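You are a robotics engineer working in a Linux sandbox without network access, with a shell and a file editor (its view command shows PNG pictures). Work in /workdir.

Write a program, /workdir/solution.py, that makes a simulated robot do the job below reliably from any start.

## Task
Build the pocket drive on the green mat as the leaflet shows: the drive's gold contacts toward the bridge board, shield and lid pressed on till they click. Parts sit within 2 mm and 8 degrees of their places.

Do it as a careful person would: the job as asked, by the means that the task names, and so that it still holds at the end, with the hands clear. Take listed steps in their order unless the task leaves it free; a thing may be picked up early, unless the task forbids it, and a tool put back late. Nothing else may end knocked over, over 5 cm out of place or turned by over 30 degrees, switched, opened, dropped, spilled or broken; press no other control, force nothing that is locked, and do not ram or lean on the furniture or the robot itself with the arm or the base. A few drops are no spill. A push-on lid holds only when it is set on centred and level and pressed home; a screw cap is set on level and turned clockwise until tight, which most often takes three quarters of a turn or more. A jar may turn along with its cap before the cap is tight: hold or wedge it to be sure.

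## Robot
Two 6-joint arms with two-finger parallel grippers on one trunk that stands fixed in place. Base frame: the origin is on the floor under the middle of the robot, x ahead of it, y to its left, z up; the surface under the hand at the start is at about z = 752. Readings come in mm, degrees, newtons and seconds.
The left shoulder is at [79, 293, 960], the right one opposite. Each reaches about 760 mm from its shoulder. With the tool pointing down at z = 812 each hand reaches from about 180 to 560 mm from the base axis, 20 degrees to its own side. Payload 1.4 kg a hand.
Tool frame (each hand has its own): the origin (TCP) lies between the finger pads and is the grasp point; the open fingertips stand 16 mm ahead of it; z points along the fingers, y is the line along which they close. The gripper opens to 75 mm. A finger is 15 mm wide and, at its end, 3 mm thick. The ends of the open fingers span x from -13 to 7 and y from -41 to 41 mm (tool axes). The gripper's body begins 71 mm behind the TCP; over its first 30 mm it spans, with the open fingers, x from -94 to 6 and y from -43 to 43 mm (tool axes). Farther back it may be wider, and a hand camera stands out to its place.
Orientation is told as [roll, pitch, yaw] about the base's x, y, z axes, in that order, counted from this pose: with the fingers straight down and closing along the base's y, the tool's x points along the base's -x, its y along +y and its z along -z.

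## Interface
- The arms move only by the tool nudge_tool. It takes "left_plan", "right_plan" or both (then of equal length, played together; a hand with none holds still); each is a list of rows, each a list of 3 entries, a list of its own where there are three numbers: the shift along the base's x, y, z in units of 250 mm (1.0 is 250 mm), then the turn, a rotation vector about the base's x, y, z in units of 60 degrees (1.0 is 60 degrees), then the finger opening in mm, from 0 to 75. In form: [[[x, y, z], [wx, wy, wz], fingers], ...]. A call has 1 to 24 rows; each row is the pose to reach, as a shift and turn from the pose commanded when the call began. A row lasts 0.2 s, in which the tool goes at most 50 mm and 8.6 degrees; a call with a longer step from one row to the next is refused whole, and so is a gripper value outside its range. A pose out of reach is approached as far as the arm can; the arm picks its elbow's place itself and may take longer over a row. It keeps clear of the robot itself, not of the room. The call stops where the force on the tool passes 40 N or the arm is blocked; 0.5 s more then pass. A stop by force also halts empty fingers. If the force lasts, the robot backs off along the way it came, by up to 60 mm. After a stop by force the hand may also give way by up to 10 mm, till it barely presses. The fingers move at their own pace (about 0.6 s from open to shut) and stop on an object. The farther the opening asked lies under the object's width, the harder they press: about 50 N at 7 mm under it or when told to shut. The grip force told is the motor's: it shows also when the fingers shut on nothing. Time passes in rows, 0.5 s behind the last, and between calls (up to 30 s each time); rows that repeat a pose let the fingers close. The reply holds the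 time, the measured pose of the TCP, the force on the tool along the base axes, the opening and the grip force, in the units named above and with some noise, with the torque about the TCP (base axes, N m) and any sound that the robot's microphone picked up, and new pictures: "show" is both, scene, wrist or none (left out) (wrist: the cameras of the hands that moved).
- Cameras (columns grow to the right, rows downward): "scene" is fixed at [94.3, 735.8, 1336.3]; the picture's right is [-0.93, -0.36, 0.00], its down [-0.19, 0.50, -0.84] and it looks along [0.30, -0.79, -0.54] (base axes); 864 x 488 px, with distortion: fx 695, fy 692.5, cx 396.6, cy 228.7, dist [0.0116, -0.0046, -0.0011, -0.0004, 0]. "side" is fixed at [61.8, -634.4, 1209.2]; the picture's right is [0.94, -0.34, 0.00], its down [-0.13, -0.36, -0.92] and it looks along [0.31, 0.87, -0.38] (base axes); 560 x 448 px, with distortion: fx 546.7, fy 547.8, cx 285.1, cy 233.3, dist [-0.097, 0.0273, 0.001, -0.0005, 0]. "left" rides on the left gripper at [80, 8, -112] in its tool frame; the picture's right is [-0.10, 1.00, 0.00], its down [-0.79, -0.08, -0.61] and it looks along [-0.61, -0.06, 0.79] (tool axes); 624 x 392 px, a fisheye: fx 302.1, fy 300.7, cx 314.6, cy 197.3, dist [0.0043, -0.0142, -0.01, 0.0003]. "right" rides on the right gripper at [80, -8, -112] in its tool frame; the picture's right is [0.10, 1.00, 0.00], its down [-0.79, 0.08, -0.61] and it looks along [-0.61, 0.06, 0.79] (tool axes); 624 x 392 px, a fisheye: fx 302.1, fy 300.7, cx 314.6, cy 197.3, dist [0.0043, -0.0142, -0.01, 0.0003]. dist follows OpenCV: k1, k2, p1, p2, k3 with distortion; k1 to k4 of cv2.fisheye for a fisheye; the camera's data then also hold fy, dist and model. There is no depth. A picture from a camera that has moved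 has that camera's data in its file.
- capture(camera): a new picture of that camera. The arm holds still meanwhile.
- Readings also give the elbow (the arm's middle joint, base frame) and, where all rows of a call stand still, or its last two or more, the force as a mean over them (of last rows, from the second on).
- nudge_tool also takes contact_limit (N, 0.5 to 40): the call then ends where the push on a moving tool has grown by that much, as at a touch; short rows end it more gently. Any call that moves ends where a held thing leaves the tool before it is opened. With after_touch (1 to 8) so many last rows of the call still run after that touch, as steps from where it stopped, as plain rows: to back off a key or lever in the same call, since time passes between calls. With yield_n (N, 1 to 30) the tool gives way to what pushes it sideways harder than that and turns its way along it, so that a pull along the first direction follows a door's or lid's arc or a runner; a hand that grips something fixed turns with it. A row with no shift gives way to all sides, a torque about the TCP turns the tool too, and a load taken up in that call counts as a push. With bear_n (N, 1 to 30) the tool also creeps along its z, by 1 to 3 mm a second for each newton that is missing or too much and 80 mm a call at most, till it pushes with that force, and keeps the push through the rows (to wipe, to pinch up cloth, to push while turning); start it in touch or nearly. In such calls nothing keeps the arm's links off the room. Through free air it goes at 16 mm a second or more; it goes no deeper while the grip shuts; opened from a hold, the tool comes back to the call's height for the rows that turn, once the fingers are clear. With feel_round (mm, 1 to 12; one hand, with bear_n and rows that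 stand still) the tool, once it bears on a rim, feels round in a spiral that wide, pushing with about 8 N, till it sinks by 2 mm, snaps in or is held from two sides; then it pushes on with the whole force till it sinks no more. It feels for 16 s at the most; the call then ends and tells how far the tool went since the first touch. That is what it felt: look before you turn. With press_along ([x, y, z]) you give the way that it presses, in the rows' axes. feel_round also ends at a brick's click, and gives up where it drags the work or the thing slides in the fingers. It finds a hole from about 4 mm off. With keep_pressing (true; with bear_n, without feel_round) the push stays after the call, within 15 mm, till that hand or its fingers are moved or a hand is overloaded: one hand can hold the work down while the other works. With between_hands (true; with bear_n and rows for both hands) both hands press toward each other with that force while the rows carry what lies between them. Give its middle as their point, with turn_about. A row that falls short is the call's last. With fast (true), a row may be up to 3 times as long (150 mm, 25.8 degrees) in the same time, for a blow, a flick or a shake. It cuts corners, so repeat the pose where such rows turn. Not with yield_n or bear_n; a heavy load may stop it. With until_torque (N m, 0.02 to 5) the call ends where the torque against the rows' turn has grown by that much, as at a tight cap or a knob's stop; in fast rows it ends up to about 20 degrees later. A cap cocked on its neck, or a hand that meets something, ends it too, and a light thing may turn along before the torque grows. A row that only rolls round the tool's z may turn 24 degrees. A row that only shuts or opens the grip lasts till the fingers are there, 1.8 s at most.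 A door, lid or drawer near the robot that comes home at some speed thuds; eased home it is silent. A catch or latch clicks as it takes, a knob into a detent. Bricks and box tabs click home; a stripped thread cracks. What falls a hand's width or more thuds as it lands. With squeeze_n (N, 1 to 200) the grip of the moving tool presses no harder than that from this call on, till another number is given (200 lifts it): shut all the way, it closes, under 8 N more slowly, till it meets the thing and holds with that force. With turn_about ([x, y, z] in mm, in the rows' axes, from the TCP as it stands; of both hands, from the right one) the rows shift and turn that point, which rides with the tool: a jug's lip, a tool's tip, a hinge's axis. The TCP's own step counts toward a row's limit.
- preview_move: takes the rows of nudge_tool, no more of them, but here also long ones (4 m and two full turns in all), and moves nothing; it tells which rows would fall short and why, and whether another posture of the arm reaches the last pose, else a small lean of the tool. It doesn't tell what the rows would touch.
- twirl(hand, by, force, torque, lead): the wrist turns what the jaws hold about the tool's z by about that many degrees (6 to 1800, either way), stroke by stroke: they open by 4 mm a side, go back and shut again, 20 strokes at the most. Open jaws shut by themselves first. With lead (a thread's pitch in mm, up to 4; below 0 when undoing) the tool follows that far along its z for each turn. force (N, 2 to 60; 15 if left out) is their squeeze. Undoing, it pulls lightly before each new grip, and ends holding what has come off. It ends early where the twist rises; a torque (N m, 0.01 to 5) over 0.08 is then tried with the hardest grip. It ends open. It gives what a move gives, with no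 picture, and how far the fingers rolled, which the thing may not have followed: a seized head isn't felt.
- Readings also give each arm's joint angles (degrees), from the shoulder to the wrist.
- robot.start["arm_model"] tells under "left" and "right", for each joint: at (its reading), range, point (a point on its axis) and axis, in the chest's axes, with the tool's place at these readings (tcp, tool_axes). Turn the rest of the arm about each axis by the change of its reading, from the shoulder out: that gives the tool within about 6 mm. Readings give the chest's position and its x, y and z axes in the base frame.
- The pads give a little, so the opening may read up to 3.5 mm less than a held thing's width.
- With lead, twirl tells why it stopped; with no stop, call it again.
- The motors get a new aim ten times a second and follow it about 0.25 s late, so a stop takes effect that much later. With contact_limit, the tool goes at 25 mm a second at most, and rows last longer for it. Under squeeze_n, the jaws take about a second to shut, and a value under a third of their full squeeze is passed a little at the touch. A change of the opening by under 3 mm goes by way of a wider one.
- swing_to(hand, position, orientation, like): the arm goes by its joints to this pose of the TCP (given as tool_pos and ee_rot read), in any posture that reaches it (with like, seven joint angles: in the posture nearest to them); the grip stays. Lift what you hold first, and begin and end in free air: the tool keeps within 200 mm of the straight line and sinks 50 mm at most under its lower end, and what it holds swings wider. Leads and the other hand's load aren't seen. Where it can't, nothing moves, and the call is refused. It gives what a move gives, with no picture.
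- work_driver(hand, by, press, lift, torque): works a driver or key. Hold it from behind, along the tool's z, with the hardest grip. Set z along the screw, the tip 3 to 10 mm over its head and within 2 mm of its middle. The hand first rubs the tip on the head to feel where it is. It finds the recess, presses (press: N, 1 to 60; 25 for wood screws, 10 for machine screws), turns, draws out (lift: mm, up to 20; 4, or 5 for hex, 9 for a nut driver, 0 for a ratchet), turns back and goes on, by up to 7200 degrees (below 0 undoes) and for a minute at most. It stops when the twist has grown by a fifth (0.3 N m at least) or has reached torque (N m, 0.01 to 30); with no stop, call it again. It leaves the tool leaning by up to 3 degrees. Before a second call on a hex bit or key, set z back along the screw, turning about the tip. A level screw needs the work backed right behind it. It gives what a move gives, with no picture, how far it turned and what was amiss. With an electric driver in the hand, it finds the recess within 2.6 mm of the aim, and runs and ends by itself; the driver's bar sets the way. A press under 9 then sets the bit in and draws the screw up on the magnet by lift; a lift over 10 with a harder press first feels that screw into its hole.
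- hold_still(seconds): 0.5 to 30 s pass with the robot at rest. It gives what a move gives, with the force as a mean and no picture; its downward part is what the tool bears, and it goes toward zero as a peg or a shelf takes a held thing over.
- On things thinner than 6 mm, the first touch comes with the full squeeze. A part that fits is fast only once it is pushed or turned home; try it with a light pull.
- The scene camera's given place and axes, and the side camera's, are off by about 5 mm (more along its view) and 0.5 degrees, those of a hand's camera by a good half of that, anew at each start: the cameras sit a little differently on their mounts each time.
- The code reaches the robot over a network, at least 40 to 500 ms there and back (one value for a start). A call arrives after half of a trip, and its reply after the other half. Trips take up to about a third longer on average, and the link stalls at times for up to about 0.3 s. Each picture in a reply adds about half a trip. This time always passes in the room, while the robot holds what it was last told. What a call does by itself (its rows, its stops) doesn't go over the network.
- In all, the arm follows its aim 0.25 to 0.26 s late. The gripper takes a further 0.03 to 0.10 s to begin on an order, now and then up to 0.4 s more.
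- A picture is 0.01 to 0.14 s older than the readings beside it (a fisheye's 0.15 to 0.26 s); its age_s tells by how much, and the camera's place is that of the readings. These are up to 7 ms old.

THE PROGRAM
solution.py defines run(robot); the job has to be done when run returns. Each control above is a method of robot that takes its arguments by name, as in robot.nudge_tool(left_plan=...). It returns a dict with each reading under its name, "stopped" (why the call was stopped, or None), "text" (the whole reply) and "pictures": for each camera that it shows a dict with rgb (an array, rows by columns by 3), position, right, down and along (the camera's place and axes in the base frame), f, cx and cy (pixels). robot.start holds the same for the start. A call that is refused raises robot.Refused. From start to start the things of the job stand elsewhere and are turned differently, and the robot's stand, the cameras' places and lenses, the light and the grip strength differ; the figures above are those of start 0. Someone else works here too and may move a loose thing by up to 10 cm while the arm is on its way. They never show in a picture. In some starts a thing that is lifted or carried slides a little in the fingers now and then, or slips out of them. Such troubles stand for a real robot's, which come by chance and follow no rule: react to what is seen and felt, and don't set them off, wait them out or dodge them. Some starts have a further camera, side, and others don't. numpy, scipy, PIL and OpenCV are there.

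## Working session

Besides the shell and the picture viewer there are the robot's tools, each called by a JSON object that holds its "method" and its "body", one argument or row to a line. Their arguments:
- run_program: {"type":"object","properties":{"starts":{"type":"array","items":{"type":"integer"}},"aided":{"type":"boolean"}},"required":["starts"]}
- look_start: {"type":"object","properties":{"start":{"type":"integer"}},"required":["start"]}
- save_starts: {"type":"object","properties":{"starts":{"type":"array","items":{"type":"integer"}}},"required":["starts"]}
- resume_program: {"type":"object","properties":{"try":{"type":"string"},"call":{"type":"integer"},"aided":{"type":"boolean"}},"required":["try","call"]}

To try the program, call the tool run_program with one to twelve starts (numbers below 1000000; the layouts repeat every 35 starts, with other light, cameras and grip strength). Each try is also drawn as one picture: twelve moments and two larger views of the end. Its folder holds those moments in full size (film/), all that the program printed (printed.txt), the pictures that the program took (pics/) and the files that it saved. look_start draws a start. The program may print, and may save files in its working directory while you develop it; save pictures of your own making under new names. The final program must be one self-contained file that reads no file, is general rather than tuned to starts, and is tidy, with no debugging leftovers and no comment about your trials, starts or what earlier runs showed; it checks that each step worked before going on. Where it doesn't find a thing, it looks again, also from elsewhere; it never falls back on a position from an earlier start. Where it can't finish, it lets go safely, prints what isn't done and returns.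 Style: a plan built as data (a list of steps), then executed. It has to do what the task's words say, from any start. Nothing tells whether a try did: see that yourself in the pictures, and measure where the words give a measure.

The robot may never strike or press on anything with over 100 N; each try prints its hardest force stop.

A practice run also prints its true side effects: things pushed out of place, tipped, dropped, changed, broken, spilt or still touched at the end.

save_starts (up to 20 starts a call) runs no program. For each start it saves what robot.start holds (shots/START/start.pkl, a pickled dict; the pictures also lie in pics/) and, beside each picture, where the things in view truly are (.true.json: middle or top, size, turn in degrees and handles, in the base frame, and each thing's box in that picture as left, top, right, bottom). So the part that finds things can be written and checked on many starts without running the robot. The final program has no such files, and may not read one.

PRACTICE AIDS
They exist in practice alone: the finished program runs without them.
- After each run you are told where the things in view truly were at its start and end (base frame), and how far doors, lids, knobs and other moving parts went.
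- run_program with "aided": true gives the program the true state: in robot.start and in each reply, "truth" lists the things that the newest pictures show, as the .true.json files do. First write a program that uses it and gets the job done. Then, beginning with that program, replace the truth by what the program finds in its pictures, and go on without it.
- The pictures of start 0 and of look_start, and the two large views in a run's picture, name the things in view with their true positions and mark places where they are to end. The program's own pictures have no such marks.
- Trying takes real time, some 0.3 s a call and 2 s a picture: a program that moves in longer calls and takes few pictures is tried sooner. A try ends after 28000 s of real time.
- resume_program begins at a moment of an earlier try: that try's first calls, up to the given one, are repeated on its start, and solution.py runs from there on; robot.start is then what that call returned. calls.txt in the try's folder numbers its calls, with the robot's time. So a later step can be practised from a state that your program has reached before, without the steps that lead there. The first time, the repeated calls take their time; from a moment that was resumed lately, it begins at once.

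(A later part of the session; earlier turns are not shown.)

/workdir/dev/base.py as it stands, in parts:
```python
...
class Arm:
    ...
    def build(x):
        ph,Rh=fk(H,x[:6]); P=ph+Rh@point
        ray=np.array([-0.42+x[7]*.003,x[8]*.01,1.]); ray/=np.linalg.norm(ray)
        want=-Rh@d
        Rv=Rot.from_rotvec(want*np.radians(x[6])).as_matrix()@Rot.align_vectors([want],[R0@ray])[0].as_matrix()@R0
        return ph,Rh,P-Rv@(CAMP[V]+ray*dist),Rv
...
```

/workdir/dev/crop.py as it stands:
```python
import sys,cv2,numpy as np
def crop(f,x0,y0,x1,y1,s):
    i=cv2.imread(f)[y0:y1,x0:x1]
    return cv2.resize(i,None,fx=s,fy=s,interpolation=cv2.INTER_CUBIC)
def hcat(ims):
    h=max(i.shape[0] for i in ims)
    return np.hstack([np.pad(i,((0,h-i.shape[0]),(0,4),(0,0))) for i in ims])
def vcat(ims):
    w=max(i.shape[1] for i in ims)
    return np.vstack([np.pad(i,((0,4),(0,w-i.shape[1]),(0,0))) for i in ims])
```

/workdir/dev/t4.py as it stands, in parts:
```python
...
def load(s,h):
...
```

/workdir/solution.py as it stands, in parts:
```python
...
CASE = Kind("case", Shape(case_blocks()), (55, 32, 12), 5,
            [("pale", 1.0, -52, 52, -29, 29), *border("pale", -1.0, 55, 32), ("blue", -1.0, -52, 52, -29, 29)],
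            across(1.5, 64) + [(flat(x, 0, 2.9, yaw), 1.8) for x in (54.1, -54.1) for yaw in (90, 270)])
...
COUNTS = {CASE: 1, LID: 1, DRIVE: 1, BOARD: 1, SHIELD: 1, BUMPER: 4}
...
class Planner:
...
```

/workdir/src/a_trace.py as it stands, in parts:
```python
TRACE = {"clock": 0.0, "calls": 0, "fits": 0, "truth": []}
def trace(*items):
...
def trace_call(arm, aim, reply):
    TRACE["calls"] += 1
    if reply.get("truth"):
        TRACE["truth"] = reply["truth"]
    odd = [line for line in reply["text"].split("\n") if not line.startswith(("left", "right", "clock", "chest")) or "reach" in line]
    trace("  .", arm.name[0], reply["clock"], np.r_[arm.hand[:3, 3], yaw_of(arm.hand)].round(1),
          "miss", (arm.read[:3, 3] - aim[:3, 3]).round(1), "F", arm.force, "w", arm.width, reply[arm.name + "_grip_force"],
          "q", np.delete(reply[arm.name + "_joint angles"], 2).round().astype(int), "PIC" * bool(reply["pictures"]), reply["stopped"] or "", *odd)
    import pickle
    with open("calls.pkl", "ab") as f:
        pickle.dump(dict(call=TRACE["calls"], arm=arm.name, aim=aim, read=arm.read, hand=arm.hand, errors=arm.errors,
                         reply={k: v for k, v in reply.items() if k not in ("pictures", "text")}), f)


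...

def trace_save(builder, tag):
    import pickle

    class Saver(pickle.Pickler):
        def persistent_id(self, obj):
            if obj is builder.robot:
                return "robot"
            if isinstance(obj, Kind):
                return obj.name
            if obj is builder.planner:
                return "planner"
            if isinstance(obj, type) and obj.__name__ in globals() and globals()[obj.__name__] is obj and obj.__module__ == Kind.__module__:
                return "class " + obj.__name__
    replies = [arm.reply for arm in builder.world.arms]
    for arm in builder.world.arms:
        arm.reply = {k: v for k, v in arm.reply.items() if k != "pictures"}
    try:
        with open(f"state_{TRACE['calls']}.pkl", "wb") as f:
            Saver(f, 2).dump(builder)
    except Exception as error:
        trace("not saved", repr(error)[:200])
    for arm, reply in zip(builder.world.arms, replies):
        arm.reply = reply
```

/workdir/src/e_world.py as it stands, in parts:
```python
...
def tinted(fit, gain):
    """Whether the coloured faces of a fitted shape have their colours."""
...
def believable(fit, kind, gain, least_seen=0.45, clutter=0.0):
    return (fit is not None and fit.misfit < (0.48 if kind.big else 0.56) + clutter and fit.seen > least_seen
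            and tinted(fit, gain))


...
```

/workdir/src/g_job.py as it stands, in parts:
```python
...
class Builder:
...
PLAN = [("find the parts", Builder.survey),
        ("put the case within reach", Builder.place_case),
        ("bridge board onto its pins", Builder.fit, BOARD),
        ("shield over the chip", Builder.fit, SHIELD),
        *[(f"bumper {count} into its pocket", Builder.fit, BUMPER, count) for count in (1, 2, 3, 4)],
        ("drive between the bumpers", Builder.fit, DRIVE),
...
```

```bash
cd /workdir && cat src/g_job.py
```

```text
# ---------------------------------------------------------------- handling

SQUEEZE = 30.0
OVERSHOOT = 2.5
CLEAR = 17.0
HOVER = 22.0
HIGH = 110.0
TOUCH_SPOT = (-11.0, 0.0, FLOOR)


class Builder:
    def __init__(self, robot):
        self.robot, self.world = robot, World(robot)
        self.planner = Planner(self.world)
        self.parked = set()

    # -------- moving and looking

    def park(self, arm):
        if arm in self.parked:
            return
        if arm.hand[2, 3] < TABLE + HIGH:
            arm.rise(12.0)
        goal = flat(300, 380 * arm.side, TABLE + 197)
        inward = arm.base[:2] - arm.aim[:2, 3]
        inward *= max(0.0, 1 - 400 / norm(inward))
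        lifted = moved(arm.aim, (*inward, max(0.0, TABLE + HIGH - arm.aim[2, 3])))
        arm.play(arm.line(arm.aim, lifted) + arm.arc(lifted, goal))
        self.parked.add(arm)

    def visit(self, arm, hand, opening=None, clearance=0.0):
        """Brings a hand to a true pose, with the other one out of the way, and looks from there."""
        self.park(self.world.arms[arm.side > 0])
        if arm in self.parked:
            clearance = max(clearance, 60.0)
        self.parked.discard(arm)
        self.world.active = arm
        arm.travel(hand, opening, clearance)
        return self.world.see(arm)

    def look_at(self, point, distance=190.0, arms=None, turned=False):
        options = []
        for arm in arms or self.world.arms:
            margin = 50.0 * (self.world.close_looks[arm] < 2)
            unlike = yaw_of(arm.hand) if turned else None
            options.append((*self.planner.viewpoint(arm, np.array(point), distance + margin, unlike), arm))
        cost, hand, arm = min(options, key=lambda option: option[0])
        if not np.isfinite(cost):
            return None
        try:
            return self.visit(arm, hand, None if arm.held else 75.0, 25.0 * (self.world.close_looks[arm] < 2))
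        except Trouble:
            if arm.reply["stopped"]:
                raise
            return None

    def take_in(self, sight, wanted=None):
        """Checks all that should show well in a picture, and notes what else it seems to show."""
        world = self.world
        for thing in sorted(world.loose, key=lambda t: (not t.measured, not t.kind.big, -t.score)):
            if thing not in world.loose or not (thing.kind.big or world.close_looks[sight.arm]):
                continue
            near = norm(thing.place[:3, 3] - sight.camera[:3, 3]) < (320 if thing.kind.big else 250)
            if thing is not wanted and not (near and world.in_view(sight, thing) > 0.9):
                continue
            if thing.measured:
                if (thing.kind.big or thing is wanted) and not world.spot(sight, thing):
                    thing.measured, thing.score = False, 1.0
            elif self.missing(thing.kind) and not world.taken(thing.place[:2, 3], thing.kind):
                if not world.hunt(sight, thing, 50.0 + 90.0 * (thing is wanted)):
                    thing.score -= 0.5 + 1.0 * (thing is wanted)
        world.loose = [t for t in world.loose if t.measured or (
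            t.score > 0.3 and self.missing(t.kind) and not world.taken(t.place[:2, 3], t.kind))]
        world.glance(sight.view, sight.camera, sight.gain, [kind for kind in COUNTS if self.missing(kind)])
        lead = next((t for kind in (BOARD, DRIVE) for t in self.known(kind) if t.place[2, 3] > ON_REST - 3), None)
        if lead is not None:
            frame = lead.place @ inv(ON_TRAY[lead.kind])
            for kind in (kind for kind in ON_TRAY if self.missing(kind) and not world.fixtures):
                world.add(kind, *(frame @ ON_TRAY[kind])[:2, 3], yaw_of(frame), 1.95)
            world.fixtures = [(frame @ TRAY[0], TRAY[1])]

    def known(self, kind):
        return [t for t in self.world.loose if t.kind is kind and t.measured]

    def missing(self, kind):
        return max(0, COUNTS[kind] - len(self.known(kind)) - sum(t.kind is kind for t in self.world.fitted))

    def sweep_points(self):
        low, high = self.world.mat_bounds()
        shares = [(0.3, 0.8), (0.72, 0.8), (0.72, 0.5), (0.3, 0.5), (0.3, 0.2), (0.72, 0.2)]
        return [(*(low + share * (high - low)), TABLE) for share in np.array(shares)]

    def find(self, kind, count):
        """Looks, first where something like it was seen and then all over the mat, till so many are measured."""
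        sweep = [(point, distance) for distance in (270.0, 210.0) for point in self.sweep_points()]
        for _ in range(30):
            if len(self.known(kind)) >= count:
                return self.known(kind)
            hint = max((t for t in self.world.loose if t.kind is kind and not t.measured), key=lambda t: t.score, default=None)
            if hint is not None:
                sight = self.look_at(hint.place[:3, 3])
                if sight is None:
                    self.world.loose.remove(hint)
            elif sweep:
                sight = self.look_at(*sweep.pop(0), turned=True)
            else:
                break
            if sight is not None:
                self.take_in(sight, hint)
                self.calibrate(sight.arm)
        raise Trouble(f"no {kind.name} was found")

    def calibrate(self, arm):
        """Looks at large parts from several sides till the arm's errors are known."""
        world = self.world
        for attempt in range(8):
            if world.close_looks[arm] >= 4:
                return
            large = sorted((t for t in world.loose if t.kind.big),
                           key=lambda t: norm(t.place[:3, 3] - arm.base) - 100 * t.score)
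            if large:
                thing = large[attempt // 2 % len(large)]
                view = self.look_at(thing.place[:3, 3], arms=[arm], turned=attempt > 0)
            else:
                thing, view = None, self.look_at(self.sweep_points()[attempt % 6], 270.0, arms=[arm])
            if view is not None:
                self.take_in(view, thing)
        if world.close_looks[arm] < 2:
            raise Trouble(f"the {arm.name} arm could not take its bearings")

    # -------- taking up and putting down

    def pick(self, move):
        """Takes a part up. Tells False, with nothing in the hand, if it is not where the move was planned for."""
        world, arm, thing = self.world, move.arm, move.thing
        if world.close_looks[arm] < 4:
            self.calibrate(arm)
            return False
        planned, opening = thing.place, min(75.0, move.width + PICK_GAP)
        above = planned @ move.pick @ flat(0, 0, HOVER)
        sight = self.visit(arm, above, 75.0)
        if not world.spot(sight, thing, 0.3):
            thing.measured, thing.score = False, 1.0
            return False
        distance, angle = norm(thing.place[:3, 3] - planned[:3, 3]), abs(wrap(yaw_of(inv(planned) @ thing.place)))
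        trace("pick", thing.kind.name, to_six(thing.place), "moved", distance, angle, "doubt", world.height_doubt(arm))
        trace_truth(thing.kind.name.split()[-1])
        if distance > 8 or angle > 10:
            return False
        arm.set_fingers(opening)
        arm.settle(thing.place @ move.pick, thing.kind.half[2] + 4.0)
        off = to_six(inv(move.pick) @ inv(thing.place) @ arm.hand)
        arm.set_fingers(0.0, squeeze_n=SQUEEZE)
        trace("gripped", off, arm.width)
        if not -4.0 < arm.width - move.width < 2.0:
            arm.set_fingers(opening)
            arm.rise(HOVER)
            world.disturb(thing, 5.0)
            raise Trouble(f"the fingers did not close on the {thing.kind.name} as they should")
        world.take(arm, thing, inv(move.pick @ from_six(off * (1, 0, 1, 0, 1, 0))))
        arm.rise(14.0, look=True)
        self.check_held(world.see(arm))
        return True

    def check_held(self, sight):
        thing = sight.arm.held
        in_hand = self.world.measure_held(sight)
        if in_hand is None:
            raise Trouble(f"the {thing.kind.name} does not sit in the fingers as it should")
        thing.in_hand = in_hand

    def let_go(self, arm, width):
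        arm.set_fingers(min(75.0, width + RELEASE_GAP))
        self.world.release(arm)
        arm.rise(max(0.0, arm.pressing()) + 16.0)

    def set_down(self, move):
        arm, thing = move.arm, move.thing
        hand = move.goal @ move.grip
        self.check_held(self.visit(arm, moved(hand, (0, 0, HOVER))))
        lowest = min(carry(hand @ thing.in_hand, thing.kind.shape.points)[:, 2].min(), hand[2, 3])
        arm.drop_to(moved(hand, (0, 0, TABLE - lowest - 2.0)), 16.0, look=False)
        self.let_go(arm, move.width + 4.0)

    # -------- fitting

    def locate_case(self, sight):
        world = self.world
        world.disturb(world.case, 0.3)
        if not world.spot(sight, world.case, 0.12):
            raise Trouble("the case is not where it was")

    def observe(self, sight, seat):
        """How far the held part is from a pose in the case."""
        thing = sight.arm.held
        if thing.kind.big:
            self.check_held(sight)
        if thing.kind is LID:
            self.world.measure(sight, self.world.case, 0.12)
        else:
            self.locate_case(sight)
        return to_six(inv(seat) @ inv(self.world.case.place) @ thing.place)

    def lower(self, arm, where, height):
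        """Brings the held part down to this height over a pose in the case; below 0, it comes to rest on something."""
        goal = moved(where, (0, 0, height))
        arm.drop_to(self.world.case.place @ goal @ inv(arm.held.in_hand), max(8.0, CLEAR - goal[2, 3]))
        arm.learn_lag(touching=height < ENTRY[arm.held.kind])

    def touch_down(self, arm, seat):
        """Rests a small part on the floor of the case, to learn how high it sits in the fingers."""
        thing, spot = arm.held, pose(TOUCH_SPOT, seat[:3, :3])
        self.lower(arm, spot, -3.5)
        for _ in range(3):
            if arm.pressing() > 2.2:
                break
            arm.shift(2.0, look=True)
        sight = self.world.see(arm)
        off = self.observe(sight, spot)
        trace("touch", off, "pressing", arm.pressing())
        thing.in_hand = thing.gripped = thing.gripped @ flat(0, 0, -off[2])
        self.check_held(sight)

    def insert(self, move):
        world, arm, thing, seat, kind = self.world, move.arm, move.thing, move.seat, move.thing.kind
        entry = ENTRY[kind]
        first = moved(seat, (0, 0, entry + 6.0)) if kind.big else pose(np.add(TOUCH_SPOT, (0, 0, 16.0)), seat[:3, :3])
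        if kind is LID:
            first = first @ move.grip @ flat(22, 0, 0) @ inv(move.grip)
        sight = self.visit(arm, world.case.place @ first @ inv(thing.in_hand))
        self.check_held(sight)
        self.locate_case(sight)
        if not kind.big:
            self.touch_down(arm, seat)
        target = moved(seat, 0.2 * np.sign(seat[:3, 3]) * (1, 1, 0)) if kind is BUMPER else seat
        if kind is LID:
            self.lower(arm, first, 0.0)
            self.locate_case(world.see(arm))
        self.lower(arm, target, entry + 3.5)
        trace("hover", self.observe(world.see(arm), seat))
        arm.snapped = False
        for attempt in range(12):
            height = max(-OVERSHOOT, entry - 4.5)
            self.lower(arm, target, height)
            off = self.observe(world.see(arm), seat)
            trace("landed", kind.name, attempt, off, "pressing", arm.pressing())
            trace_truth(kind.name.split()[-1], "lower")
            while 0.7 < off[2] < entry - 0.7 and arm.pressing() < 4.0:
                arm.shift(min(5.0, off[2] + 1.5), look=True)
                off = self.observe(world.see(arm), seat)
                trace("deeper", off, "pressing", arm.pressing())
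                trace_truth(kind.name.split()[-1], "lower")
            if off[2] < 1.0 and np.abs(off[:2]).max() < 1.5:
                break
        else:
            raise Trouble(f"the {kind.name} does not go into its place")
        self.let_go(arm, move.width)
        world.fit_in(thing, seat)
        self.inspect(arm, thing)
        if kind in (SHIELD, LID):
            self.press(arm, thing)
            self.inspect(arm, thing)

    def inspect(self, arm, thing):
        world, seat = self.world, thing.seat
        arm.must_play([moved(arm.aim, (0, 0, 4.0))] * 3, 75.0, look=True)
        sight = world.see(arm)
        self.locate_case(sight)
        found = world.measure_fitted(sight, thing.kind, seat)
        trace_truth(thing.kind.name.split()[-1], "lower")
        if found is not None:
            trace("result", thing.kind.name, to_six(inv(seat) @ found))
            world.fit_in(thing, found)

    def press(self, arm, thing):
        """Presses on a fitted part with the shut fingers till it snaps."""
        top = thing.place @ flat(0, 0, thing.kind.half[2])
        arm.set_fingers(1.0)
        arm.drop_to(flat(*top[:2, 3], top[2, 3] - 4.0, yaw_of(arm.hand)), 14.0, look=False)
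        while not arm.snapped and arm.force[2] < 28.0 and arm.pressing() < 22.0:
            arm.shift(3.0)
        arm.rise(max(0.0, arm.pressing()) + 14.0)
        if not arm.snapped:
            raise Trouble(f"the {thing.kind.name} did not click")

    # -------- the steps of the plan

    def survey(self):
        world, pictures = self.world, self.robot.start["pictures"]
        views = [View(pictures[name]) for name in ("scene", "side") if name in pictures]
        views = [(view, view.told, mat_gain(view.rgb)) for view in views]
        views += [(sight.view, sight.camera, sight.gain) for sight in map(world.see, world.arms)]
        views = [(view, camera, gain) for view, camera, gain in views if gain is not None]
        for view in views:
            world.map_mat(*view, 1.0)
        for view in views:
            world.glance(*view, COUNTS)
        for kind, count in COUNTS.items():
            self.find(kind, count)
        for t in world.loose:
            trace("found", t.kind.name, t.measured, world.state[t.slot])

    def place_case(self):
        todo = [(kind, [seat]) for kind in SEATS for seat in SEATS[kind] if kind is not SHIELD] + [(SHIELD, SEATS[SHIELD])]
        for _ in range(8):
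            self.find(CASE, 1)
            move = self.planner.toward_site(todo)
            if move is None:
                return
            trace("move", move.arm.name, "case", to_six(move.pick), to_six(move.goal), move.cost)
            if self.pick(move):
                self.set_down(move)
                self.take_in(self.look_at(move.goal[:3, 3]), move.thing)
                if move.final:
                    return
        raise Trouble("the case could not be brought within reach")

    def fit(self, kind, count=1):
        for _ in range(10):
            taken = [t.seat for t in self.world.fitted if t.kind is kind]
            if len(taken) >= count:
                return
            self.find(CASE, 1)
            seats = [seat for seat in SEATS[kind] if all(apart(seat, other)[0] > 5 for other in taken)]
            move = self.planner.toward_seat(self.find(kind, 1), seats)
            trace("move", move.arm.name, kind.name, to_six(move.pick), to_six(move.goal), move.cost, move.seat is not None)
            if not self.pick(move):
                continue
            if move.seat is None:
                self.set_down(move)
            else:
                self.insert(move)
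        raise Trouble(f"the {kind.name} could not be brought to the case")

    def finish(self):
        for arm in self.world.arms:
            self.park(arm)

    def recover(self):
        """After a trouble: frees the hands and lifts them clear."""
        for arm in self.world.arms:
            if arm.held is not None and arm.width < 1.5:
                thing = arm.held
                self.world.release(arm)
                thing.measured, thing.score = False, 1.9
                trace_truth(thing.kind.name.split()[-1])
            if arm.held is not None:
                raise Trouble("held")


PLAN = [("find the parts", Builder.survey),
        ("put the case within reach", Builder.place_case),
        ("bridge board onto its pins", Builder.fit, BOARD),
        ("shield over the chip", Builder.fit, SHIELD),
        *[(f"bumper {count} into its pocket", Builder.fit, BUMPER, count) for count in (1, 2, 3, 4)],
        ("drive between the bumpers", Builder.fit, DRIVE),
        ("lid on", Builder.fit, LID),
        ("hands clear", Builder.finish)]


def run(robot):
    builder = Builder(robot)
    for name, action, *arguments in PLAN:
        trace("=====", name); trace_save(builder, name)
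        for attempt in range(3):
            try:
                if attempt:
                    builder.recover()
                action(builder, *arguments)
                break
            except Trouble as trouble:
                trace("TROUBLE", trouble)
                print(f"{name}: {trouble}"[:100])
        else:
            return
```

View /workdir/start0/pics/000_scene.png

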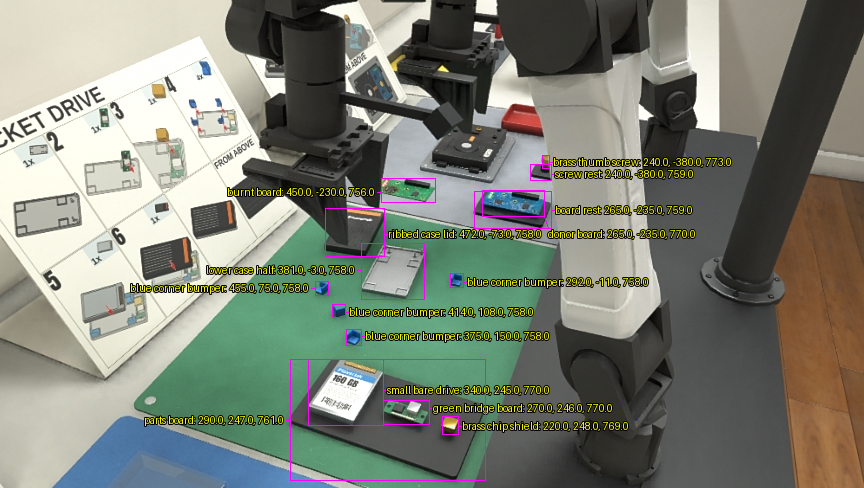

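```bash
cd /workdir && ls runs runs/015_start3 | head -80; cat dev/tr.sh; cat dev/show.py; tail -60 runs/015_start3/trace.txt | cut -c1-200
```

```text
runs:
003_start3
004_start0
005_start0
005_start14
005_start19
005_start31
006_start15
006_start32
006_start7
007_start15
008_start15
009_start0
009_start7
010_start15
011_start0
012_start0
012_start2
013_start0
013_start2
013_start31
014_start0
014_start2
014_start31
015_start1
015_start2
015_start3
015_start31

runs/015_start3:
calls.pkl
calls.txt
film
film.png
fits.pkl
pics
printed.txt
solution.py
state_0.pkl
state_101.pkl
state_116.pkl
state_132.pkl
state_17.pkl
state_29.pkl
state_42.pkl
state_72.pkl
state_85.pkl
trace.txt
#!/bin/sh
# tr.sh RUN FROM TO : trace lines of these calls, shortened
awk -v a=${2:-0} -v b=${3:-9999} '$1>=a && $1<=b' /workdir/runs/$1/trace.txt | sed -E 's/ +/ /g; s/\[ /[/g; s/ \]/]/g; s/ q \[[^]]*\]//; s/(lower case half|blue corner |green bridge |brass chip |small bare |ribbed case )/ /' | grep -v -E "${V:-^$}" | cut -c1-${W:-170}
from lib import *
def fits(run):
    out=[]
    with open(f'/workdir/runs/{run}/fits.pkl','rb') as f:
        while True:
            try: out.append(pickle.load(f))
            except EOFError: return out
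def picture(run,call):
    fs=sorted(f for f in glob.glob(f'/workdir/runs/{run}/pics/*.png') if not os.path.basename(f).startswith('000'))
    fs.sort(key=lambda f:int(os.path.basename(f).split('_')[0]))
    calls=sorted({f['call'] for f in fits(run)}|{int(l.split()[0]) for l in open(f'/workdir/runs/{run}/trace.txt') if ' PIC' in l})
    if not os.environ.get('BACK'): calls=sorted({int(l.split()[0]) for l in open(f'/workdir/runs/{run}/trace.txt') if ' PIC' in l}); return loadpic(fs[calls.index(call)])
    return loadpic(fs[calls.index(call)-len(calls)])
def shape_of(f): return Shape([Block(*b) for b in f['blocks']])
if __name__=='__main__':
    run=sys.argv[1]; F=fits(run); ims=[]; s=int(os.environ.get('S',3)); box=eval(os.environ.get('BOX','(170,20,460,250)')); cols=int(os.environ.get('C',2))
    for a in sys.argv[2:]:
        plain=a.endswith('p'); c=int(a.rstrip('p')); fs=[f for f in F if f['call']==c]
        v=picture(run,c)
        items=[(shape_of(f),f['T']) for f in fs if f['T'] is not None]
        im=overlay(v,items or [(BUMPER.shape,flat(0,0,100))],s,box=box,plain=plain or not items); cv2.putText(im,a,(5,22),0,.8,(0,255,255),2); ims.append(im)
    cv2.imwrite('/workdir/view/s1.png',vcat([hcat(ims[i:i+cols]) for i in range(0,len(ims),cols)]))
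116 fitted bumper [ 0.25  0.19 -0.   -0.12 -0.1  -0.44] 0.45 1.00
116     truth half 388,-45 y-31 t0 z0 | bumper 468,-73 y-55 t0 z0 | bumper in -46.7,23.3 y90 t0 z2 | bumper in 24.7,23.0 y0 t0 z2 | bumper in -45.8,-22.8 y179 t0 z2
116 result bumper [ 0.25  0.19 -0.   -0.12 -0.1  -0.44]
116 ===== bumper 4 into its pocket
116 move right bumper [ 0.    3.    7.17  6.28 -6.28 89.84] [ 389.17  -75.48  754.33   -0.     -0.   -120.8 ] 1.73 True
117   . l 348.50 [353.3   2.9 786.5  58.4] miss [0.3 1.3 0.8] F [ 1.  -0.4 -1.9] w 75.10 0.10 q [40 39 93 46 89 96]  
118   . l 351.60 [293.2 383.  952.9   2.1] miss [2.2 0.8 2.3] F [2.9 0.3 0.5] w 75.10 0.10 q [-16   6 102  73  90 -16]  
119   . r 356.40 [458.4 -72.1 783.2  35.6] miss [-2.2 -0.8  3.1] F [-1.1  0.2  0.7] w 75.10 0.20 q [30 52 69 50 90 -5] PIC 
119 update bumper [-0.95 -0.1  -2.    0.49  0.91  0.82] 2.28 0.34 1.00
119 pick bumper [460.21 -71.43 751.99   0.     0.   -54.43] moved 0.47 0.20 doubt 0.70
119     truth bumper 468,-73 y-55 t0 z0 | bumper in -46.7,23.3 y90 t0 z2 | bumper in 24.7,23.0 y0 t0 z2 | bumper in -45.8,-22.8 y179 t0 z2
120   . r 357.90 [459.  -71.5 783.2  35.2] miss [-2.4 -0.2  2.1] F [0.2 0.5 0.5] w 25.20 0.00 q [30 53 68 50 90 -4]  
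121   . r 359.90 [461.4 -69.9 759.6  35.4] miss [-2.3 -0.7  2.4] F [-1.4 -0.2  0.9] w 25.20 0.00 q [30 56 69 47 90 -4]  
122   . r 362.20 [463.2 -69.7 761.1  35.5] miss [-0.9 -0.6  4.1] F [0.1 0.  1.1] w 25.20 0.00 q [30 56 67 48 90 -5]  
123   . r 364.50 [462.  -70.2 760.   35.6] miss [-1.9 -1.1  3.4] F [1.1 0.7 0.1] w 25.20 0.10 q [30 56 68 48 89 -5]  
124   . r 366.10 [462.4 -69.8 759.   35.7] miss [-1.5 -0.7  2.5] F [3.  1.2 2.4] w 12.00 27.00 q [30 56 68 48 89 -5]  
124 gripped [-0.72 -0.07  0.91  0.19  0.08  0.  ] 12.00
125   . r 367.40 [461.7 -69.9 770.6  35.8] miss [-2.4 -0.9 -0. ] F [ 1.5  0.4 -1.1] w 12.00 27.00 q [30 55 67 50 89 -5] PIC 
125 held bumper [ 0.43  0.58 -0.    0.   -0.    0.53] 0.37 0.67
126   . r 371.50 [370.4 -37.5 777.7 -31.2] miss [-3.3  0.1  2.1] F [-0.6  0.8  1.6] w 12.10 26.80 q [37 40 93 43 96 69] PIC 
126 held bumper [ 0.4   0.53 -0.    0.   -0.    0.6 ] 0.26 0.68
126 update case [ 0.67  1.83 -0.64 -1.62 -0.79 -0.54] 38.20 0.26 0.70
127   . r 374.20 [371.8 -36.4 761.6 -31.8] miss [-3.4  0.3  5.2] F [-0.3 -2.2  9.5] w 12.00 26.50 q [37 43 92 42 98 70] PIC 
127 update case [-0.53 -0.18 -0.91 -0.63 -0.33  0.17] 10.94 0.24 0.68
127 touch [-0.1  -0.46  0.1  -0.4   0.05 -0.19] pressing 2.79
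127 held bumper [ 0.01  0.93 -0.    0.    0.   -0.17] 0.23 0.67
128   . r 377.60 [390.9 -75.4 768.  -31.1] miss [-2.1 -0.6  2.6] F [-0.2 -0.1  0.7] w 11.90 26.10 q [32 41 94 41 98 63] PIC 
128 update case [ 0.8   0.48  0.71 -0.1   0.28  0.06] 5.55 0.29 0.74
128 hover [ 1.05 -0.09  4.66  0.03 -0.26 -0.07]
129   . r 380.90 [391.3 -75.4 761.7 -30.9] miss [-2.1 -0.9  4.3] F [-1.4  0.3  3.7] w 11.90 26.10 q [31 42 94 40 98 63] PIC 
129 update case [ 0.22 -0.59 -0.03 -0.27  0.29 -0.06] 4.17 0.30 0.72
129 landed bumper 0 [-0.07  0.77 -0.5   0.27 -0.07 -0.09] pressing 1.84
129     truth half 388,-45 y-31 t0 z0 | bumper in 24.2,-22.8 y-92 t2 z2 | bumper in -46.7,23.3 y90 t0 z2 | bumper in 24.7,23.0 y0 t0 z2 | bumper in -45.8,-22.8 y179 t0 z2
130   . r 383.20 [391.8 -74.9 762.5 -30.9] miss [-1.8 -0.8  4.9] F [-0.1  0.5  0.1] w 18.10 0.20 q [31 42 94 41 98 63]  
131   . r 384.40 [391.1 -75.3 775.  -30.9] miss [-2.7 -1.3 -1. ] F [-0.1  0.3 -1. ] w 18.10 0.00 q [32 40 93 43 98 63]  
132   . r 386.30 [391.3 -75.7 779.9 -30.9] miss [-2.7 -1.8 -0.1] F [ 0.9  0.8 -0.7] w 74.70 0.10 q [31 40 93 44 98 63] PIC 
132 update case [ 0.73 -0.    1.34  0.13  0.12 -0.02] 5.69 0.32 0.85
132 fitted bumper [ 0.11  0.27 -0.    0.05  0.05  1.31] 0.55 1.00
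132     truth half 388,-45 y-31 t0 z0 | bumper in 24.2,-22.8 y-92 t0 z2 | bumper in -46.7,23.3 y90 t0 z2 | bumper in 24.7,23.0 y0 t0 z2 | bumper in -45.8,-22.8 y179 t0 z2
132 result bumper [ 0.11  0.27 -0.    0.05  0.05  1.31]
132 ===== drive between the bumpers
132 move left drive [0.  0.  2.8 0.  0.  0. ] [371.6  -36.57 757.15   0.     0.   -30.92] 1.50 True
133   . r 390.20 [390.1 -74.8 790.6 -30.7] miss [-3.2 -1.1 -0.4] F [-0.3 -0.1 -1. ] w 74.70 0.00 q [32 39 92 46 98 63]  
134   . r 393.20 [ 300.  -383.1  953.4    1.1] miss [-1.  -0.6  2.2] F [ 1.4 -0.9  0.2] w 74.70 0.00 q [-16   5 102  73  90 -15]  
135   . l 398.20 [440.  194.5 790.6 -77.3] miss [-0.1  0.9  3.5] F [-0.2  0.2  0.7] w 75.10 0.10 q [ 22  40  90  48  89 -58] PIC 
135 update drive [-0.21  0.1  -1.23 -0.33  0.5   0.13] 8.20 0.20 1.00
135 pick drive [441.17 193.71 765.57   0.     0.   -77.35] moved 0.57 0.04 doubt 0.36
135     truth drive 448,190 y-77 t0 z14
136   . l 399.80 [440.  194.  792.1 -77.5] miss [0.  1.3 3.5] F [0.4 0.3 0.7] w 66.00 0.00 q [ 22  40  90  48  89 -58]  
137   . l 401.80 [441.7 193.4 768.6 -77.3] miss [1.  0.4 3.7] F [0.4 0.4 0.6] w 66.00 0.00 q [ 22  43  91  43  89 -58]  
138   . l 403.10 [441.5 193.3 768.7 -77.3] miss [0.8 0.3 3.8] F [ 2.1 -1.7  2.1] w 53.20 30.30 q [ 22  43  91  43  89 -58]  
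138 gripped [ 0.42  0.48  0.21 -0.24 -0.07  0.  ] 53.20
139   . l 404.40 [440.9 194.1 778.9 -77.3] miss [ 0.   1.2 -0.1] F [ 1.6  0.  -2. ] w 53.20 30.00 q [ 22  42  91  45  89 -58] PIC 
139 held drive [ 0.24  0.12  0.15 -0.12  0.27 -0.1 ] 0.21 0.89
140   . l 408.40 [371.2 -37.8 775.  -31.3] miss [ 0.2 -0.4  3.6] F [ 0.5  0.4 -0.4] w 53.20 30.00 q [46 62 52 62 89 13] PIC 
140 held drive [-0.21  0.14  0.64 -0.1   0.32 -0.12] 0.30 0.89
140 not measured case (0.28 0.32 False)
140 TROUBLE the case is not where it was
140 TROUBLE held
140 TROUBLE held
```

```bash
cd /workdir && ls dev; cat dev/lib.py; cat dev/t31.py; tail -5 runs/015_start3/calls.txt | cut -c1-300; head -5 runs/015_start3/calls.txt | cut -c1-300
```

```text
base.py
board.pkl
bumper.pkl
case.pkl
crop.py
drive.pkl
e1.py
e2.py
e3.py
e4.py
e5.py
e6.py
e7.py
finger.pkl
fit2_0.pkl
fit2_14.pkl
fit2_19.pkl
fit2_31.pkl
fit_0.pkl
fit_14.pkl
fit_19.pkl
fit_31.pkl
geo.py
kin0.py
kin1.py
lib.py
lid.pkl
lin.pkl
list.py
mk1.py
models0.py
models1.py
sheet.py
shield.pkl
show.py
show_small.pkl
t1.py
t10.py
t11.py
t12.py
t13.py
t14.py
t15.py
t16.py
t17.py
t18.py
t19.py
t2.py
t20.py
t21.py
t22.py
t23.py
t24.py
t25.py
t26.py
t27.py
t3.py
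t30.py
t31.py
t32.py
t33.py
t4.py
t5.py
t6.py
t7.py
t8.py
t9.py
tr.sh
trace.txt
x1.py
import sys,os,glob,pickle,json,time
os.environ.setdefault('OPENBLAS_NUM_THREADS','1')
for _f in sorted(glob.glob('/workdir/src/[a-z]_*.py')): exec(compile(open(_f).read(),_f,'exec'))
sys.path.insert(0,'/workdir/dev')
from crop import hcat,vcat
def loadpic(path):
    path=path[:-4] if path.endswith('.png') else path
    d=json.load(open(path+'.json')); d['rgb']=cv2.imread(path+'.png')[...,::-1]
    return View(d)
def overlay(view,items,s=5,pad=10,box=None,plain=False):
    px=np.vstack([view.project(carry(T,sh.points)) for sh,T in items])
    lo=np.maximum(px.min(0)-pad,0).astype(int); hi=np.minimum(px.max(0)+pad,(view.width,view.height)).astype(int)
    if box is not None: lo,hi=np.array(box[:2]),np.array(box[2:])
    im=cv2.resize(view.rgb[lo[1]:hi[1],lo[0]:hi[0],::-1],None,fx=s,fy=s,interpolation=cv2.INTER_CUBIC)
    if plain: return im
    for sh,T in items:
        c,o=sh.draw(view,T,np.r_[lo,hi-lo],s); l=sh.label[o][c]
        e=np.zeros(l.shape,bool); e[:-1]|=l[1:]!=l[:-1]; e[:,:-1]|=l[:,1:]!=l[:,:-1]
        im[e]=(0,0,255)
    return im
def rectify(view,T,x0,x1,y0,y1,z,s):
    X,Y=np.meshgrid(np.arange(x0,x1,1/s)+.5/s,np.arange(y1,y0,-1/s)-.5/s)
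    px=view.project(carry(T,np.dstack([X,Y,np.full_like(X,z)]))).astype(np.float32)
    return cv2.remap(view.rgb[...,::-1],px[...,0],px[...,1],cv2.INTER_CUBIC)
np.set_printoptions(suppress=True,precision=2,linewidth=170)
from show import *
def calls(run):
    out={}
    with open(f'/workdir/runs/{run}/calls.pkl','rb') as f:
        while True:
            try: c=pickle.load(f); out[c['call']]=c
            except EOFError: return out
def masked_view(run,f,held=True):
    v=picture(run,f['call'])
    m=Shape(finger_blocks(f['width'],body=True)).cover(v,f['tips'],2); m[275:]=True
    if held and f['held']:
        k=next(k for k in COUNTS if k.name==f['held']); m|=k.shape.cover(v,f['tips']@f['in_hand'],3)
    return v.masked(m)
FITTINGS=Shape(CASE.shape.blocks[2:]); INSIDE=Shape([decal('floor',rect(-50,50,-27,27),FLOOR)])
def evidence(view,T):
    view=view.masked(~INSIDE.cover(view,T))
    fs=[refine(view,FITTINGS,T@flat(0,0,0,a),spread(.7,.7,.7,.3,.3,.5),reach=1,steps=3) for a in (0,180)]
    return fs
if __name__=='__main__':
  for run in ('013_start0','013_start2','013_start31','014_start0','014_start2','014_start31'):
    C=calls(run); n=0
    for f in fits(run):
        if f['tag'] in('measure case','hunt case') and f['T'] is not None and len(f['blocks'])==len(CASE.shape.blocks) and f['misfit']<0.5 and not(run.startswith('013') and f['call']>18):
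            tr=[t for t in C[f['call']]['reply'].get('truth',[]) if t['name']=='lower case half']
            if not tr: continue
            ok=abs(wrap(yaw_of(f['camera']@f['T'])-tr[0]['yaw']))<90
            t=time.time(); fs=evidence(masked_view(run,f),f['T'])
            if not ok: fs=fs[::-1]
            print(run,f['call'],'ok' if ok else 'FLIP',int(norm(f['T'][:3,3])),[x and (round(x.misfit,2),int(x.explained/1000),round(x.seen,2)) for x in fs],round(time.time()-t,2))
136 399.8 s nudge_tool
137 401.8 s nudge_tool
138 403.1 s nudge_tool
139 404.4 s nudge_tool
140 408.4 s nudge_tool
1 7.7 s nudge_tool
2 10.8 s nudge_tool
3 17.9 s nudge_tool
4 26.7 s nudge_tool
5 39.0 s nudge_tool
```

```bash
cd /workdir && cat >> src/a_trace.py <<'EOF'


RESUME = None


def trace_load(robot):
    import base64, io, pickle, zlib
    if RESUME is None:
        return Builder(robot)

    class Loader(pickle.Unpickler):
        def persistent_load(self, name):
            if name.startswith("class "):
                return globals()[name[6:]]
            return {"robot": robot, "planner": None, **{kind.name: kind for kind in COUNTS}}[name]
    builder = Loader(io.BytesIO(zlib.decompress(base64.b64decode(RESUME[1])))).load()
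    builder.planner = Planner(builder.world)
    TRACE["calls"] = RESUME[0]
    exec(RESUME[2], globals(), {"builder": builder, "world": builder.world})
    return builder
EOF
cat > build.sh <<'EOF'
#!/bin/sh
# build.sh [RUN CALL [python to run on the loaded state]] : with RUN and CALL the program goes on from that saved state
cd /workdir && cat src/[a-z]_*.py > solution.py
if [ -n "$1" ]; then python - "$@" <<'PY'
import sys,base64,zlib
run,call=sys.argv[1:3]; code=sys.argv[3] if len(sys.argv)>3 else ""
data=base64.b64encode(zlib.compress(open(f'/workdir/runs/{run}/state_{call}.pkl','rb').read())).decode()
open('/workdir/solution.py','a').write(f"\n\nRESUME = ({call}, {data!r}, {code!r})\n")
PY
fi
python -c "import ast;ast.parse(open('solution.py').read())" && wc -l solution.py
EOF
python - <<'EOF'
import re
p='/workdir/src/e_world.py'; s=open(p).read()
s=s.replace("""            and tinted(fit, gain))""","""            and (kind is CASE or tinted(fit, gain)))""")
open(p,'w').write(s)
p='/workdir/src/g_job.py'; s=open(p).read()
s=s.replace("""    builder = Builder(robot)
    for name, action, *arguments in PLAN:
""","""    builder = trace_load(robot)
    for name, action, *arguments in PLAN[2 * bool(RESUME):]:
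""")
open(p,'w').write(s)
EOF
./build.sh 015_start3 132
```

```text
1874 solution.py
```

{"method": "resume_program", "body": {
  "try": "015_start3",
  "call": 132,
  "aided": true
}}

```text
start 3: the program ran to its end; ended at 415 s after 12 calls; force stops 1, the hardest at 40 N; side effects: pd drive is still touched; picture: runs/016_start3/film.png
truly, at the start (base frame, mm): lower case half middle [520.0, 31.0, 758.0], turned -24.0 degrees; blue corner bumper middle [468.0, -73.0, 758.0], turned -55.0 degrees; blue corner bumper middle [249.0, 120.0, 758.0], turned 42.0 degrees; blue corner bumper middle [287.0, 8.0, 758.0], turned -145.0 degrees; blue corner bumper middle [402.0, 21.0, 758.0], turned 122.0 degrees; green bridge board middle [380.0, 174.0, 770.0], turned -77.0 degrees; small bare drive middle [448.0, 190.0, 770.0], turned -77.0 degrees; brass chip shield middle [331.0, 164.0, 769.0], turned -77.0 degrees; ribbed case lid middle [304.0, -128.0, 758.0], turned 39.0 degrees; parts board middle [399.0, 179.0, 761.0], turned -77.0 degrees; donor board middle [315.0, -285.0, 770.0], turned -90.0 degrees; board rest middle [315.0, -285.0, 759.0], turned -90.0 degrees; head stack middle [325.0, 373.0, 773.0], turned -90.0 degrees; parts board middle [325.0, 420.0, 764.0], turned -90.0 degrees; blue magnet yoke middle [325.0, 436.0, 769.0], turned -90.0 degrees; burnt board middle [500.0, -280.0, 756.0], turned -90.0 degrees
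truly, at the end (base frame, mm): lower case half middle [500.0, -99.0, 764.0], turned -28.0 degrees; blue corner bumper middle [553.0, -108.0, 761.0], turned -28.0 degrees; blue corner bumper middle [355.0, -12.0, 758.0], turned -21.0 degrees; blue corner bumper middle [287.0, 8.0, 758.0], turned -145.0 degrees; blue corner bumper middle [402.0, 21.0, 758.0], turned 122.0 degrees; green bridge board middle [537.0, -119.0, 771.0], turned -28.0 degrees; small bare drive middle [380.0, -41.0, 775.0], turned -31.0 degrees; brass chip shield middle [353.0, -27.0, 755.0], turned 152.0 degrees; ribbed case lid middle [304.0, -132.0, 758.0], turned 40.0 degrees; brass thumb screw middle [290.0, -430.0, 773.0], turned -90.0 degrees; screw rest middle [290.0, -430.0, 759.0], turned -90.0 degrees; donor board middle [315.0, -285.0, 770.0], turned -90.0 degrees; parts board middle [400.0, 181.0, 761.0], turned -77.0 degrees; board rest middle [315.0, -285.0, 759.0], turned -90.0 degrees; burnt board middle [500.0, -280.0, 756.0], turned -90.0 degrees; scrap tray middle [340.0, -627.0, 763.0], turned -90.0 degrees
drive between the bumpers: the case is not where it was
drive between the bumpers: held
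drive between the bumpers: held
```

View /workdir/runs/016_start3/film.png

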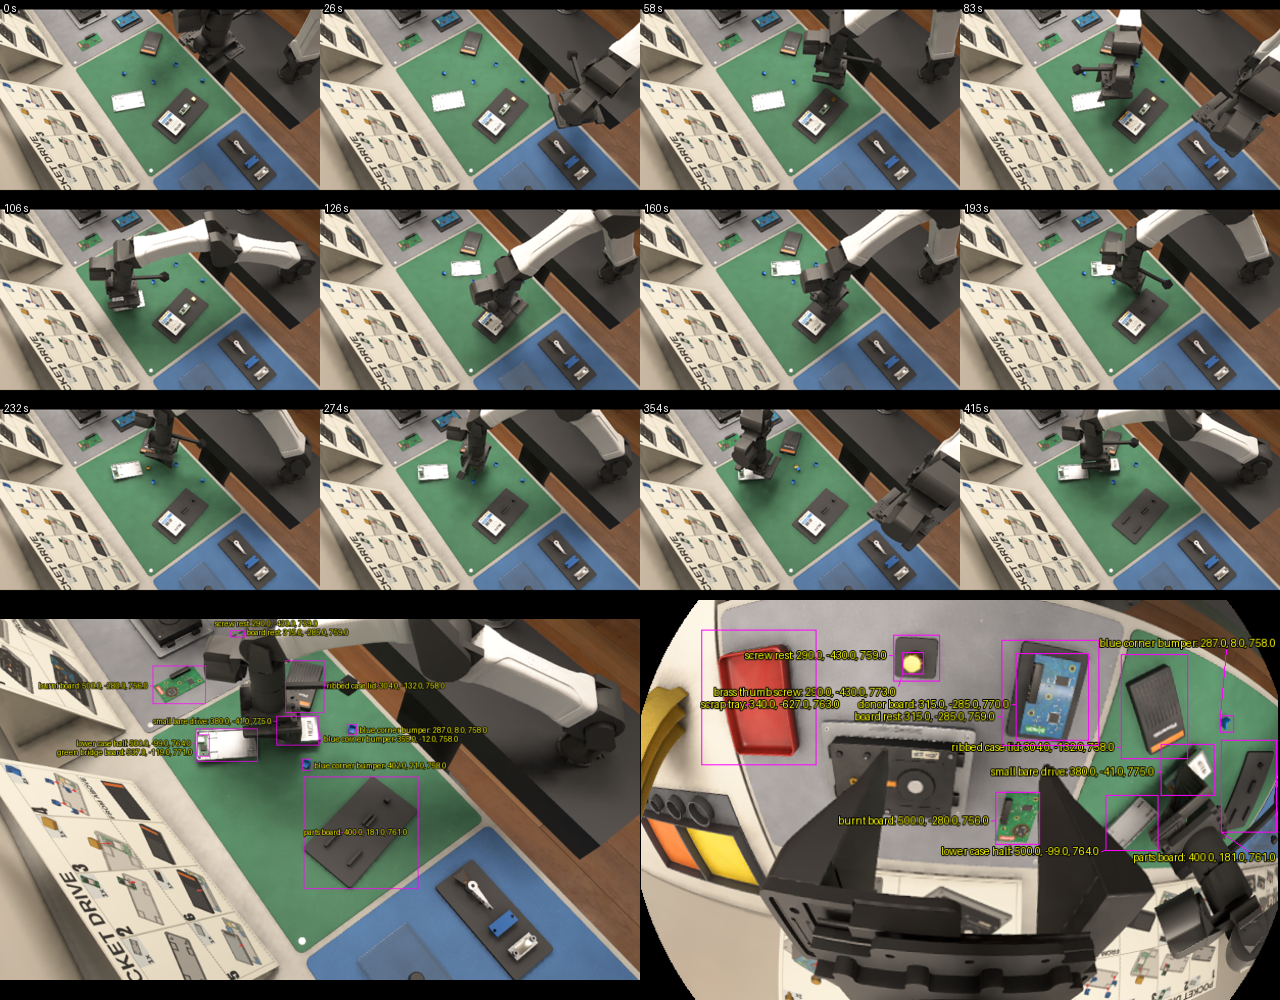

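```bash
cd /workdir && dev/tr.sh 016_start3 0 999; head -20 runs/016_start3/calls.txt
```

```text
132 ===== bridge board onto its pins
132 ===== shield over the chip
132 ===== bumper 1 into its pocket
132 ===== bumper 2 into its pocket
132 ===== bumper 3 into its pocket
132 ===== bumper 4 into its pocket
132 ===== drive between the bumpers
132 move left drive [0. 0. 2.8 0. 0. 0.] [371.6 -36.57 757.15 0. 0. -30.92] 1.50 True
133 . r 386.80 [390.3 -75.4 790.8 -31.] miss [-3.1 -1.6 -0.2] F [-1. 0. -0.9] w 75.10 0.20 stops so far: 1, the hardest at 40 N
134 . r 389.80 [299.8 -384.3 953.1 1.1] miss [-1.3 -1.8 1.9] F [0.3 0.1 0.5] w 75.10 0.00 stops so far: 1, the hardest at 40 N
135 . l 394.80 [432.9 177.8 783. -74.3] miss [-7.4 -16.2 -4.2] F [0.7 0.4 0.] w 75.00 0.00 PIC stops so far: 1, the hardest at 40 N
135 update drive [-1.68 0.28 -1.19 -0.3 0.67 -0.01] 9.50 0.19 0.99
135 pick drive [441.25 194.3 765.57 0. 0. -77.3] moved 0.45 0.02 doubt 0.34
135 truth drive 449,191 y-77 t0 z14
136 . l 396.60 [433.3 175.9 783.8 -74.1] miss [-7.2 -16.4 -4.9] F [-3.4 0.5 0.7] w 66.10 0.20 stops so far: 1, the hardest at 40 N
137 . l 398.50 [438.5 185.6 765.3 -75.5] miss [-6.2 -16.8 -3.4] F [0.4 0.9 0.3] w 66.10 0.10 stops so far: 1, the hardest at 40 N
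138 . l 400.80 [439.5 188. 765.6 -76.6] miss [-6.1 -17.4 -4.2] F [0. 0. 0.5] w 66.10 0.00 stops so far: 1, the hardest at 40 N
139 . l 403.20 [439.7 190.8 768. -77.] miss [-6.5 -16.8 -2.5] F [-0.1 0.6 0.4] w 66.10 0.10 stops so far: 1, the hardest at 40 N
140 . l 405.50 [440.4 193. 766.7 -77.] miss [-6.4 -15.8 -3.9] F [-2.4 0.8 0.9] w 66.10 0.00 stops so far: 1, the hardest at 40 N
141 . l 407.80 [438.8 193.9 766.9 -77.2] miss [-8.3 -15.4 -4.1] F [-2.5 1.4 0.1] w 66.10 0.00 stops so far: 1, the hardest at 40 N
142 . l 409.20 [439.1 193.4 766.4 -77.3] miss [-8. -15.9 -4.5] F [0.2 -0.6 1.8] w 53.50 29.50 stops so far: 1, the hardest at 40 N
142 gripped [-0.15 -2.51 -1.52 0.18 0.04 0.12] 53.50
143 . l 410.50 [439.2 193.5 777.9 -77.3] miss [-8. -15.8 -7.1] F [0.6 -0.1 -1.4] w 53.50 29.60 PIC stops so far: 1, the hardest at 40 N
143 held drive [0.03 0.11 0.8 -0.38 0.14 -0.1] 0.22 0.88
144 . l 414.70 [371.4 -39.2 771.9 -30.6] miss [-6.6 -17.8 -3.8] F [-0.3 1.5 -0.8] w 53.50 30.00 PIC stops so far: 1, the hardest at 40 N
144 held drive [-0.2 0.06 1. 0.01 -0.06 -0.11] 0.25 0.88
144 not measured case (0.70 0.29 False)
144 TROUBLE the case is not where it was
144 TROUBLE held
144 TROUBLE held
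1 7.7 s nudge_tool
2 10.7 s nudge_tool
3 17.8 s nudge_tool
4 26.4 s nudge_tool
5 38.5 s nudge_tool
6 44.0 s nudge_tool
7 51.1 s nudge_tool
8 52.9 s nudge_tool
9 58.1 s nudge_tool
10 62.0 s nudge_tool
11 64.8 s nudge_tool
12 68.0 s nudge_tool
13 71.4 s nudge_tool
14 76.2 s nudge_tool
15 83.1 s nudge_tool
16 84.8 s nudge_tool
17 90.6 s nudge_tool
18 97.0 s nudge_tool
19 100.5 s nudge_tool
20 105.9 s nudge_tool
```

```bash
cd /workdir && grep -n "reach" runs/015_start1/trace.txt | cut -c1-420 | head; n=$(grep -n "reach" runs/015_start1/trace.txt | grep -v ===== | head -1 | cut -d: -f1); sed -n "$((n-8)),$((n+10))p" runs/015_start1/trace.txt | sed -E 's/ +/ /g' | cut -c1-150
python - <<'EOF'
p='/workdir/src/a_trace.py'; s=open(p).read()
s=s[:s.index("\n\nRESUME = None")]
s=s.replace('("left", "right", "clock", "chest")','("left", "right", "clock", "chest", "force stops")')
s=s[:s.index("\n\ndef trace_save")]+"\n"
open(p,'w').write(s)
p='/workdir/src/g_job.py'; s=open(p).read()
s=s.replace("""    builder = trace_load(robot)
    for name, action, *arguments in PLAN[2 * bool(RESUME):]:
        trace("=====", name); trace_save(builder, name)
""","""    builder = Builder(robot)
    for name, action, *arguments in PLAN:
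        trace("=====", name)
""")
open(p,'w').write(s)
EOF
cat > build.sh <<'EOF'
#!/bin/sh
cd /workdir && cat src/[a-z]_*.py > solution.py && python -c "import ast;ast.parse(open('solution.py').read())" && wc -l solution.py
EOF
```

```text
72:17 ===== put the case within reach
276:101   . l 297.40 [519.9   5.8 849.7  75.3] miss [14.7 16.6 71.2] F [-3.   2.9 -1.6] w 74.60 0.00 q [ 30  70  21  83  92 101] PIC  left hand out of reach, approached as far as the arm can: row 12 (row 12: joint 4 at its end (1 is at the shoulder); short by 20.0 mm and 3.0 degrees)
277:101 TROUBLE the left arm stopped: out of reach
98 update case [-0.28 0.4 0.48 0.17 0.49 -0.03] 4.88 0.34 1.00
98 fitted bumper [ 0.29 -0.24 0. -0.04 0.02 -0.91] 0.60 1.00
98 truth half 362,-44 y-149 t0 z0 | bumper in -12.3,2.8 y-1 t0 z2 | bumper in -46.3,22.0 y91 t12 z2 | bumper in 24.2,22.8 y-1 t12 z2 | bumper 506,-9 y
98 result bumper [ 0.29 -0.24 0. -0.04 0.02 -0.91]
98 ===== bumper 3 into its pocket
98 move left bumper [ 3. 0. 6.4 0. 0. 180. ] [328. -39.19 754.35 0. 0. 121.46] 3.56 True
99 . r 291.30 [351.8 -79.1 794.8 -58.3] miss [-0.2 -0.4 -2.7] F [ 1. 0.4 -1.6] w 74.60 0.20 q [ 30 32 104 46 88 86] 
100 . r 294.20 [ 300.2 -385.6 945.8 -1.7] miss [-0. 0.4 -1.4] F [ 2.5 -0.6 0.1] w 74.60 0.20 q [-16 5 103 72 90 -15] 
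101 . l 297.40 [519.9 5.8 849.7 75.3] miss [14.7 16.6 71.2] F [-3. 2.9 -1.6] w 74.60 0.00 q [ 30 70 21 83 92 101] PIC left hand out of reach, approach
101 TROUBLE the left arm stopped: out of reach
101 move left bumper [ 3. 0. 6.4 0. 0. 180. ] [328. -39.19 754.35 0. 0. 121.46] 3.26 True
102 . l 299.60 [489.7 -2.6 778.7 77.7] miss [-15.8 8.1 -2.4] F [ 4.2 -2.7 -0.6] w 74.60 0.20 q [ 32 73 30 78 92 106] PIC 
102 update bumper [ 0.8 -0.08 -2.25 -0.21 1.41 -2.24] 8.32 0.22 1.00
102 pick bumper [ 506.44 -8.15 751.99 -0. -0. -104.36] moved 1.13 2.17 doubt 0.72
102 truth bumper in -12.3,2.8 y-1 t0 z2 | bumper in -46.3,22.0 y91 t12 z2 | bumper in 24.2,22.8 y-1 t12 z2 | bumper 506,-9 y-105 t0 z0
103 . l 302.60 [490.4 -2.4 779.6 78.1] miss [-16. 8.1 -3.6] F [ 4.5 -2.9 -0.4] w 24.50 0.10 q [ 32 72 32 77 92 106] 
104 . l 304.40 [504.3 -11.5 759. 75.8] miss [-17.2 7.7 -1.8] F [-2.2 0.8 -0.1] w 24.50 0.10 q [ 32 74 33 70 92 104] 
105 . l 306.70 [505.4 -11. 756.9 75.8] miss [-16.8 7.9 -3.6] F [ 3.4 -2.2 -0.8] w 24.50 0.00 q [ 32 74 32 71 92 104] 
106 . l 308.90 [505.5 -11. 757. 75.8] miss [-16.8 7.9 -4. ] F [ 5. -3.2 -0.4] w 24.50 0.00 q [ 32 74 32 71 92 104] 
```

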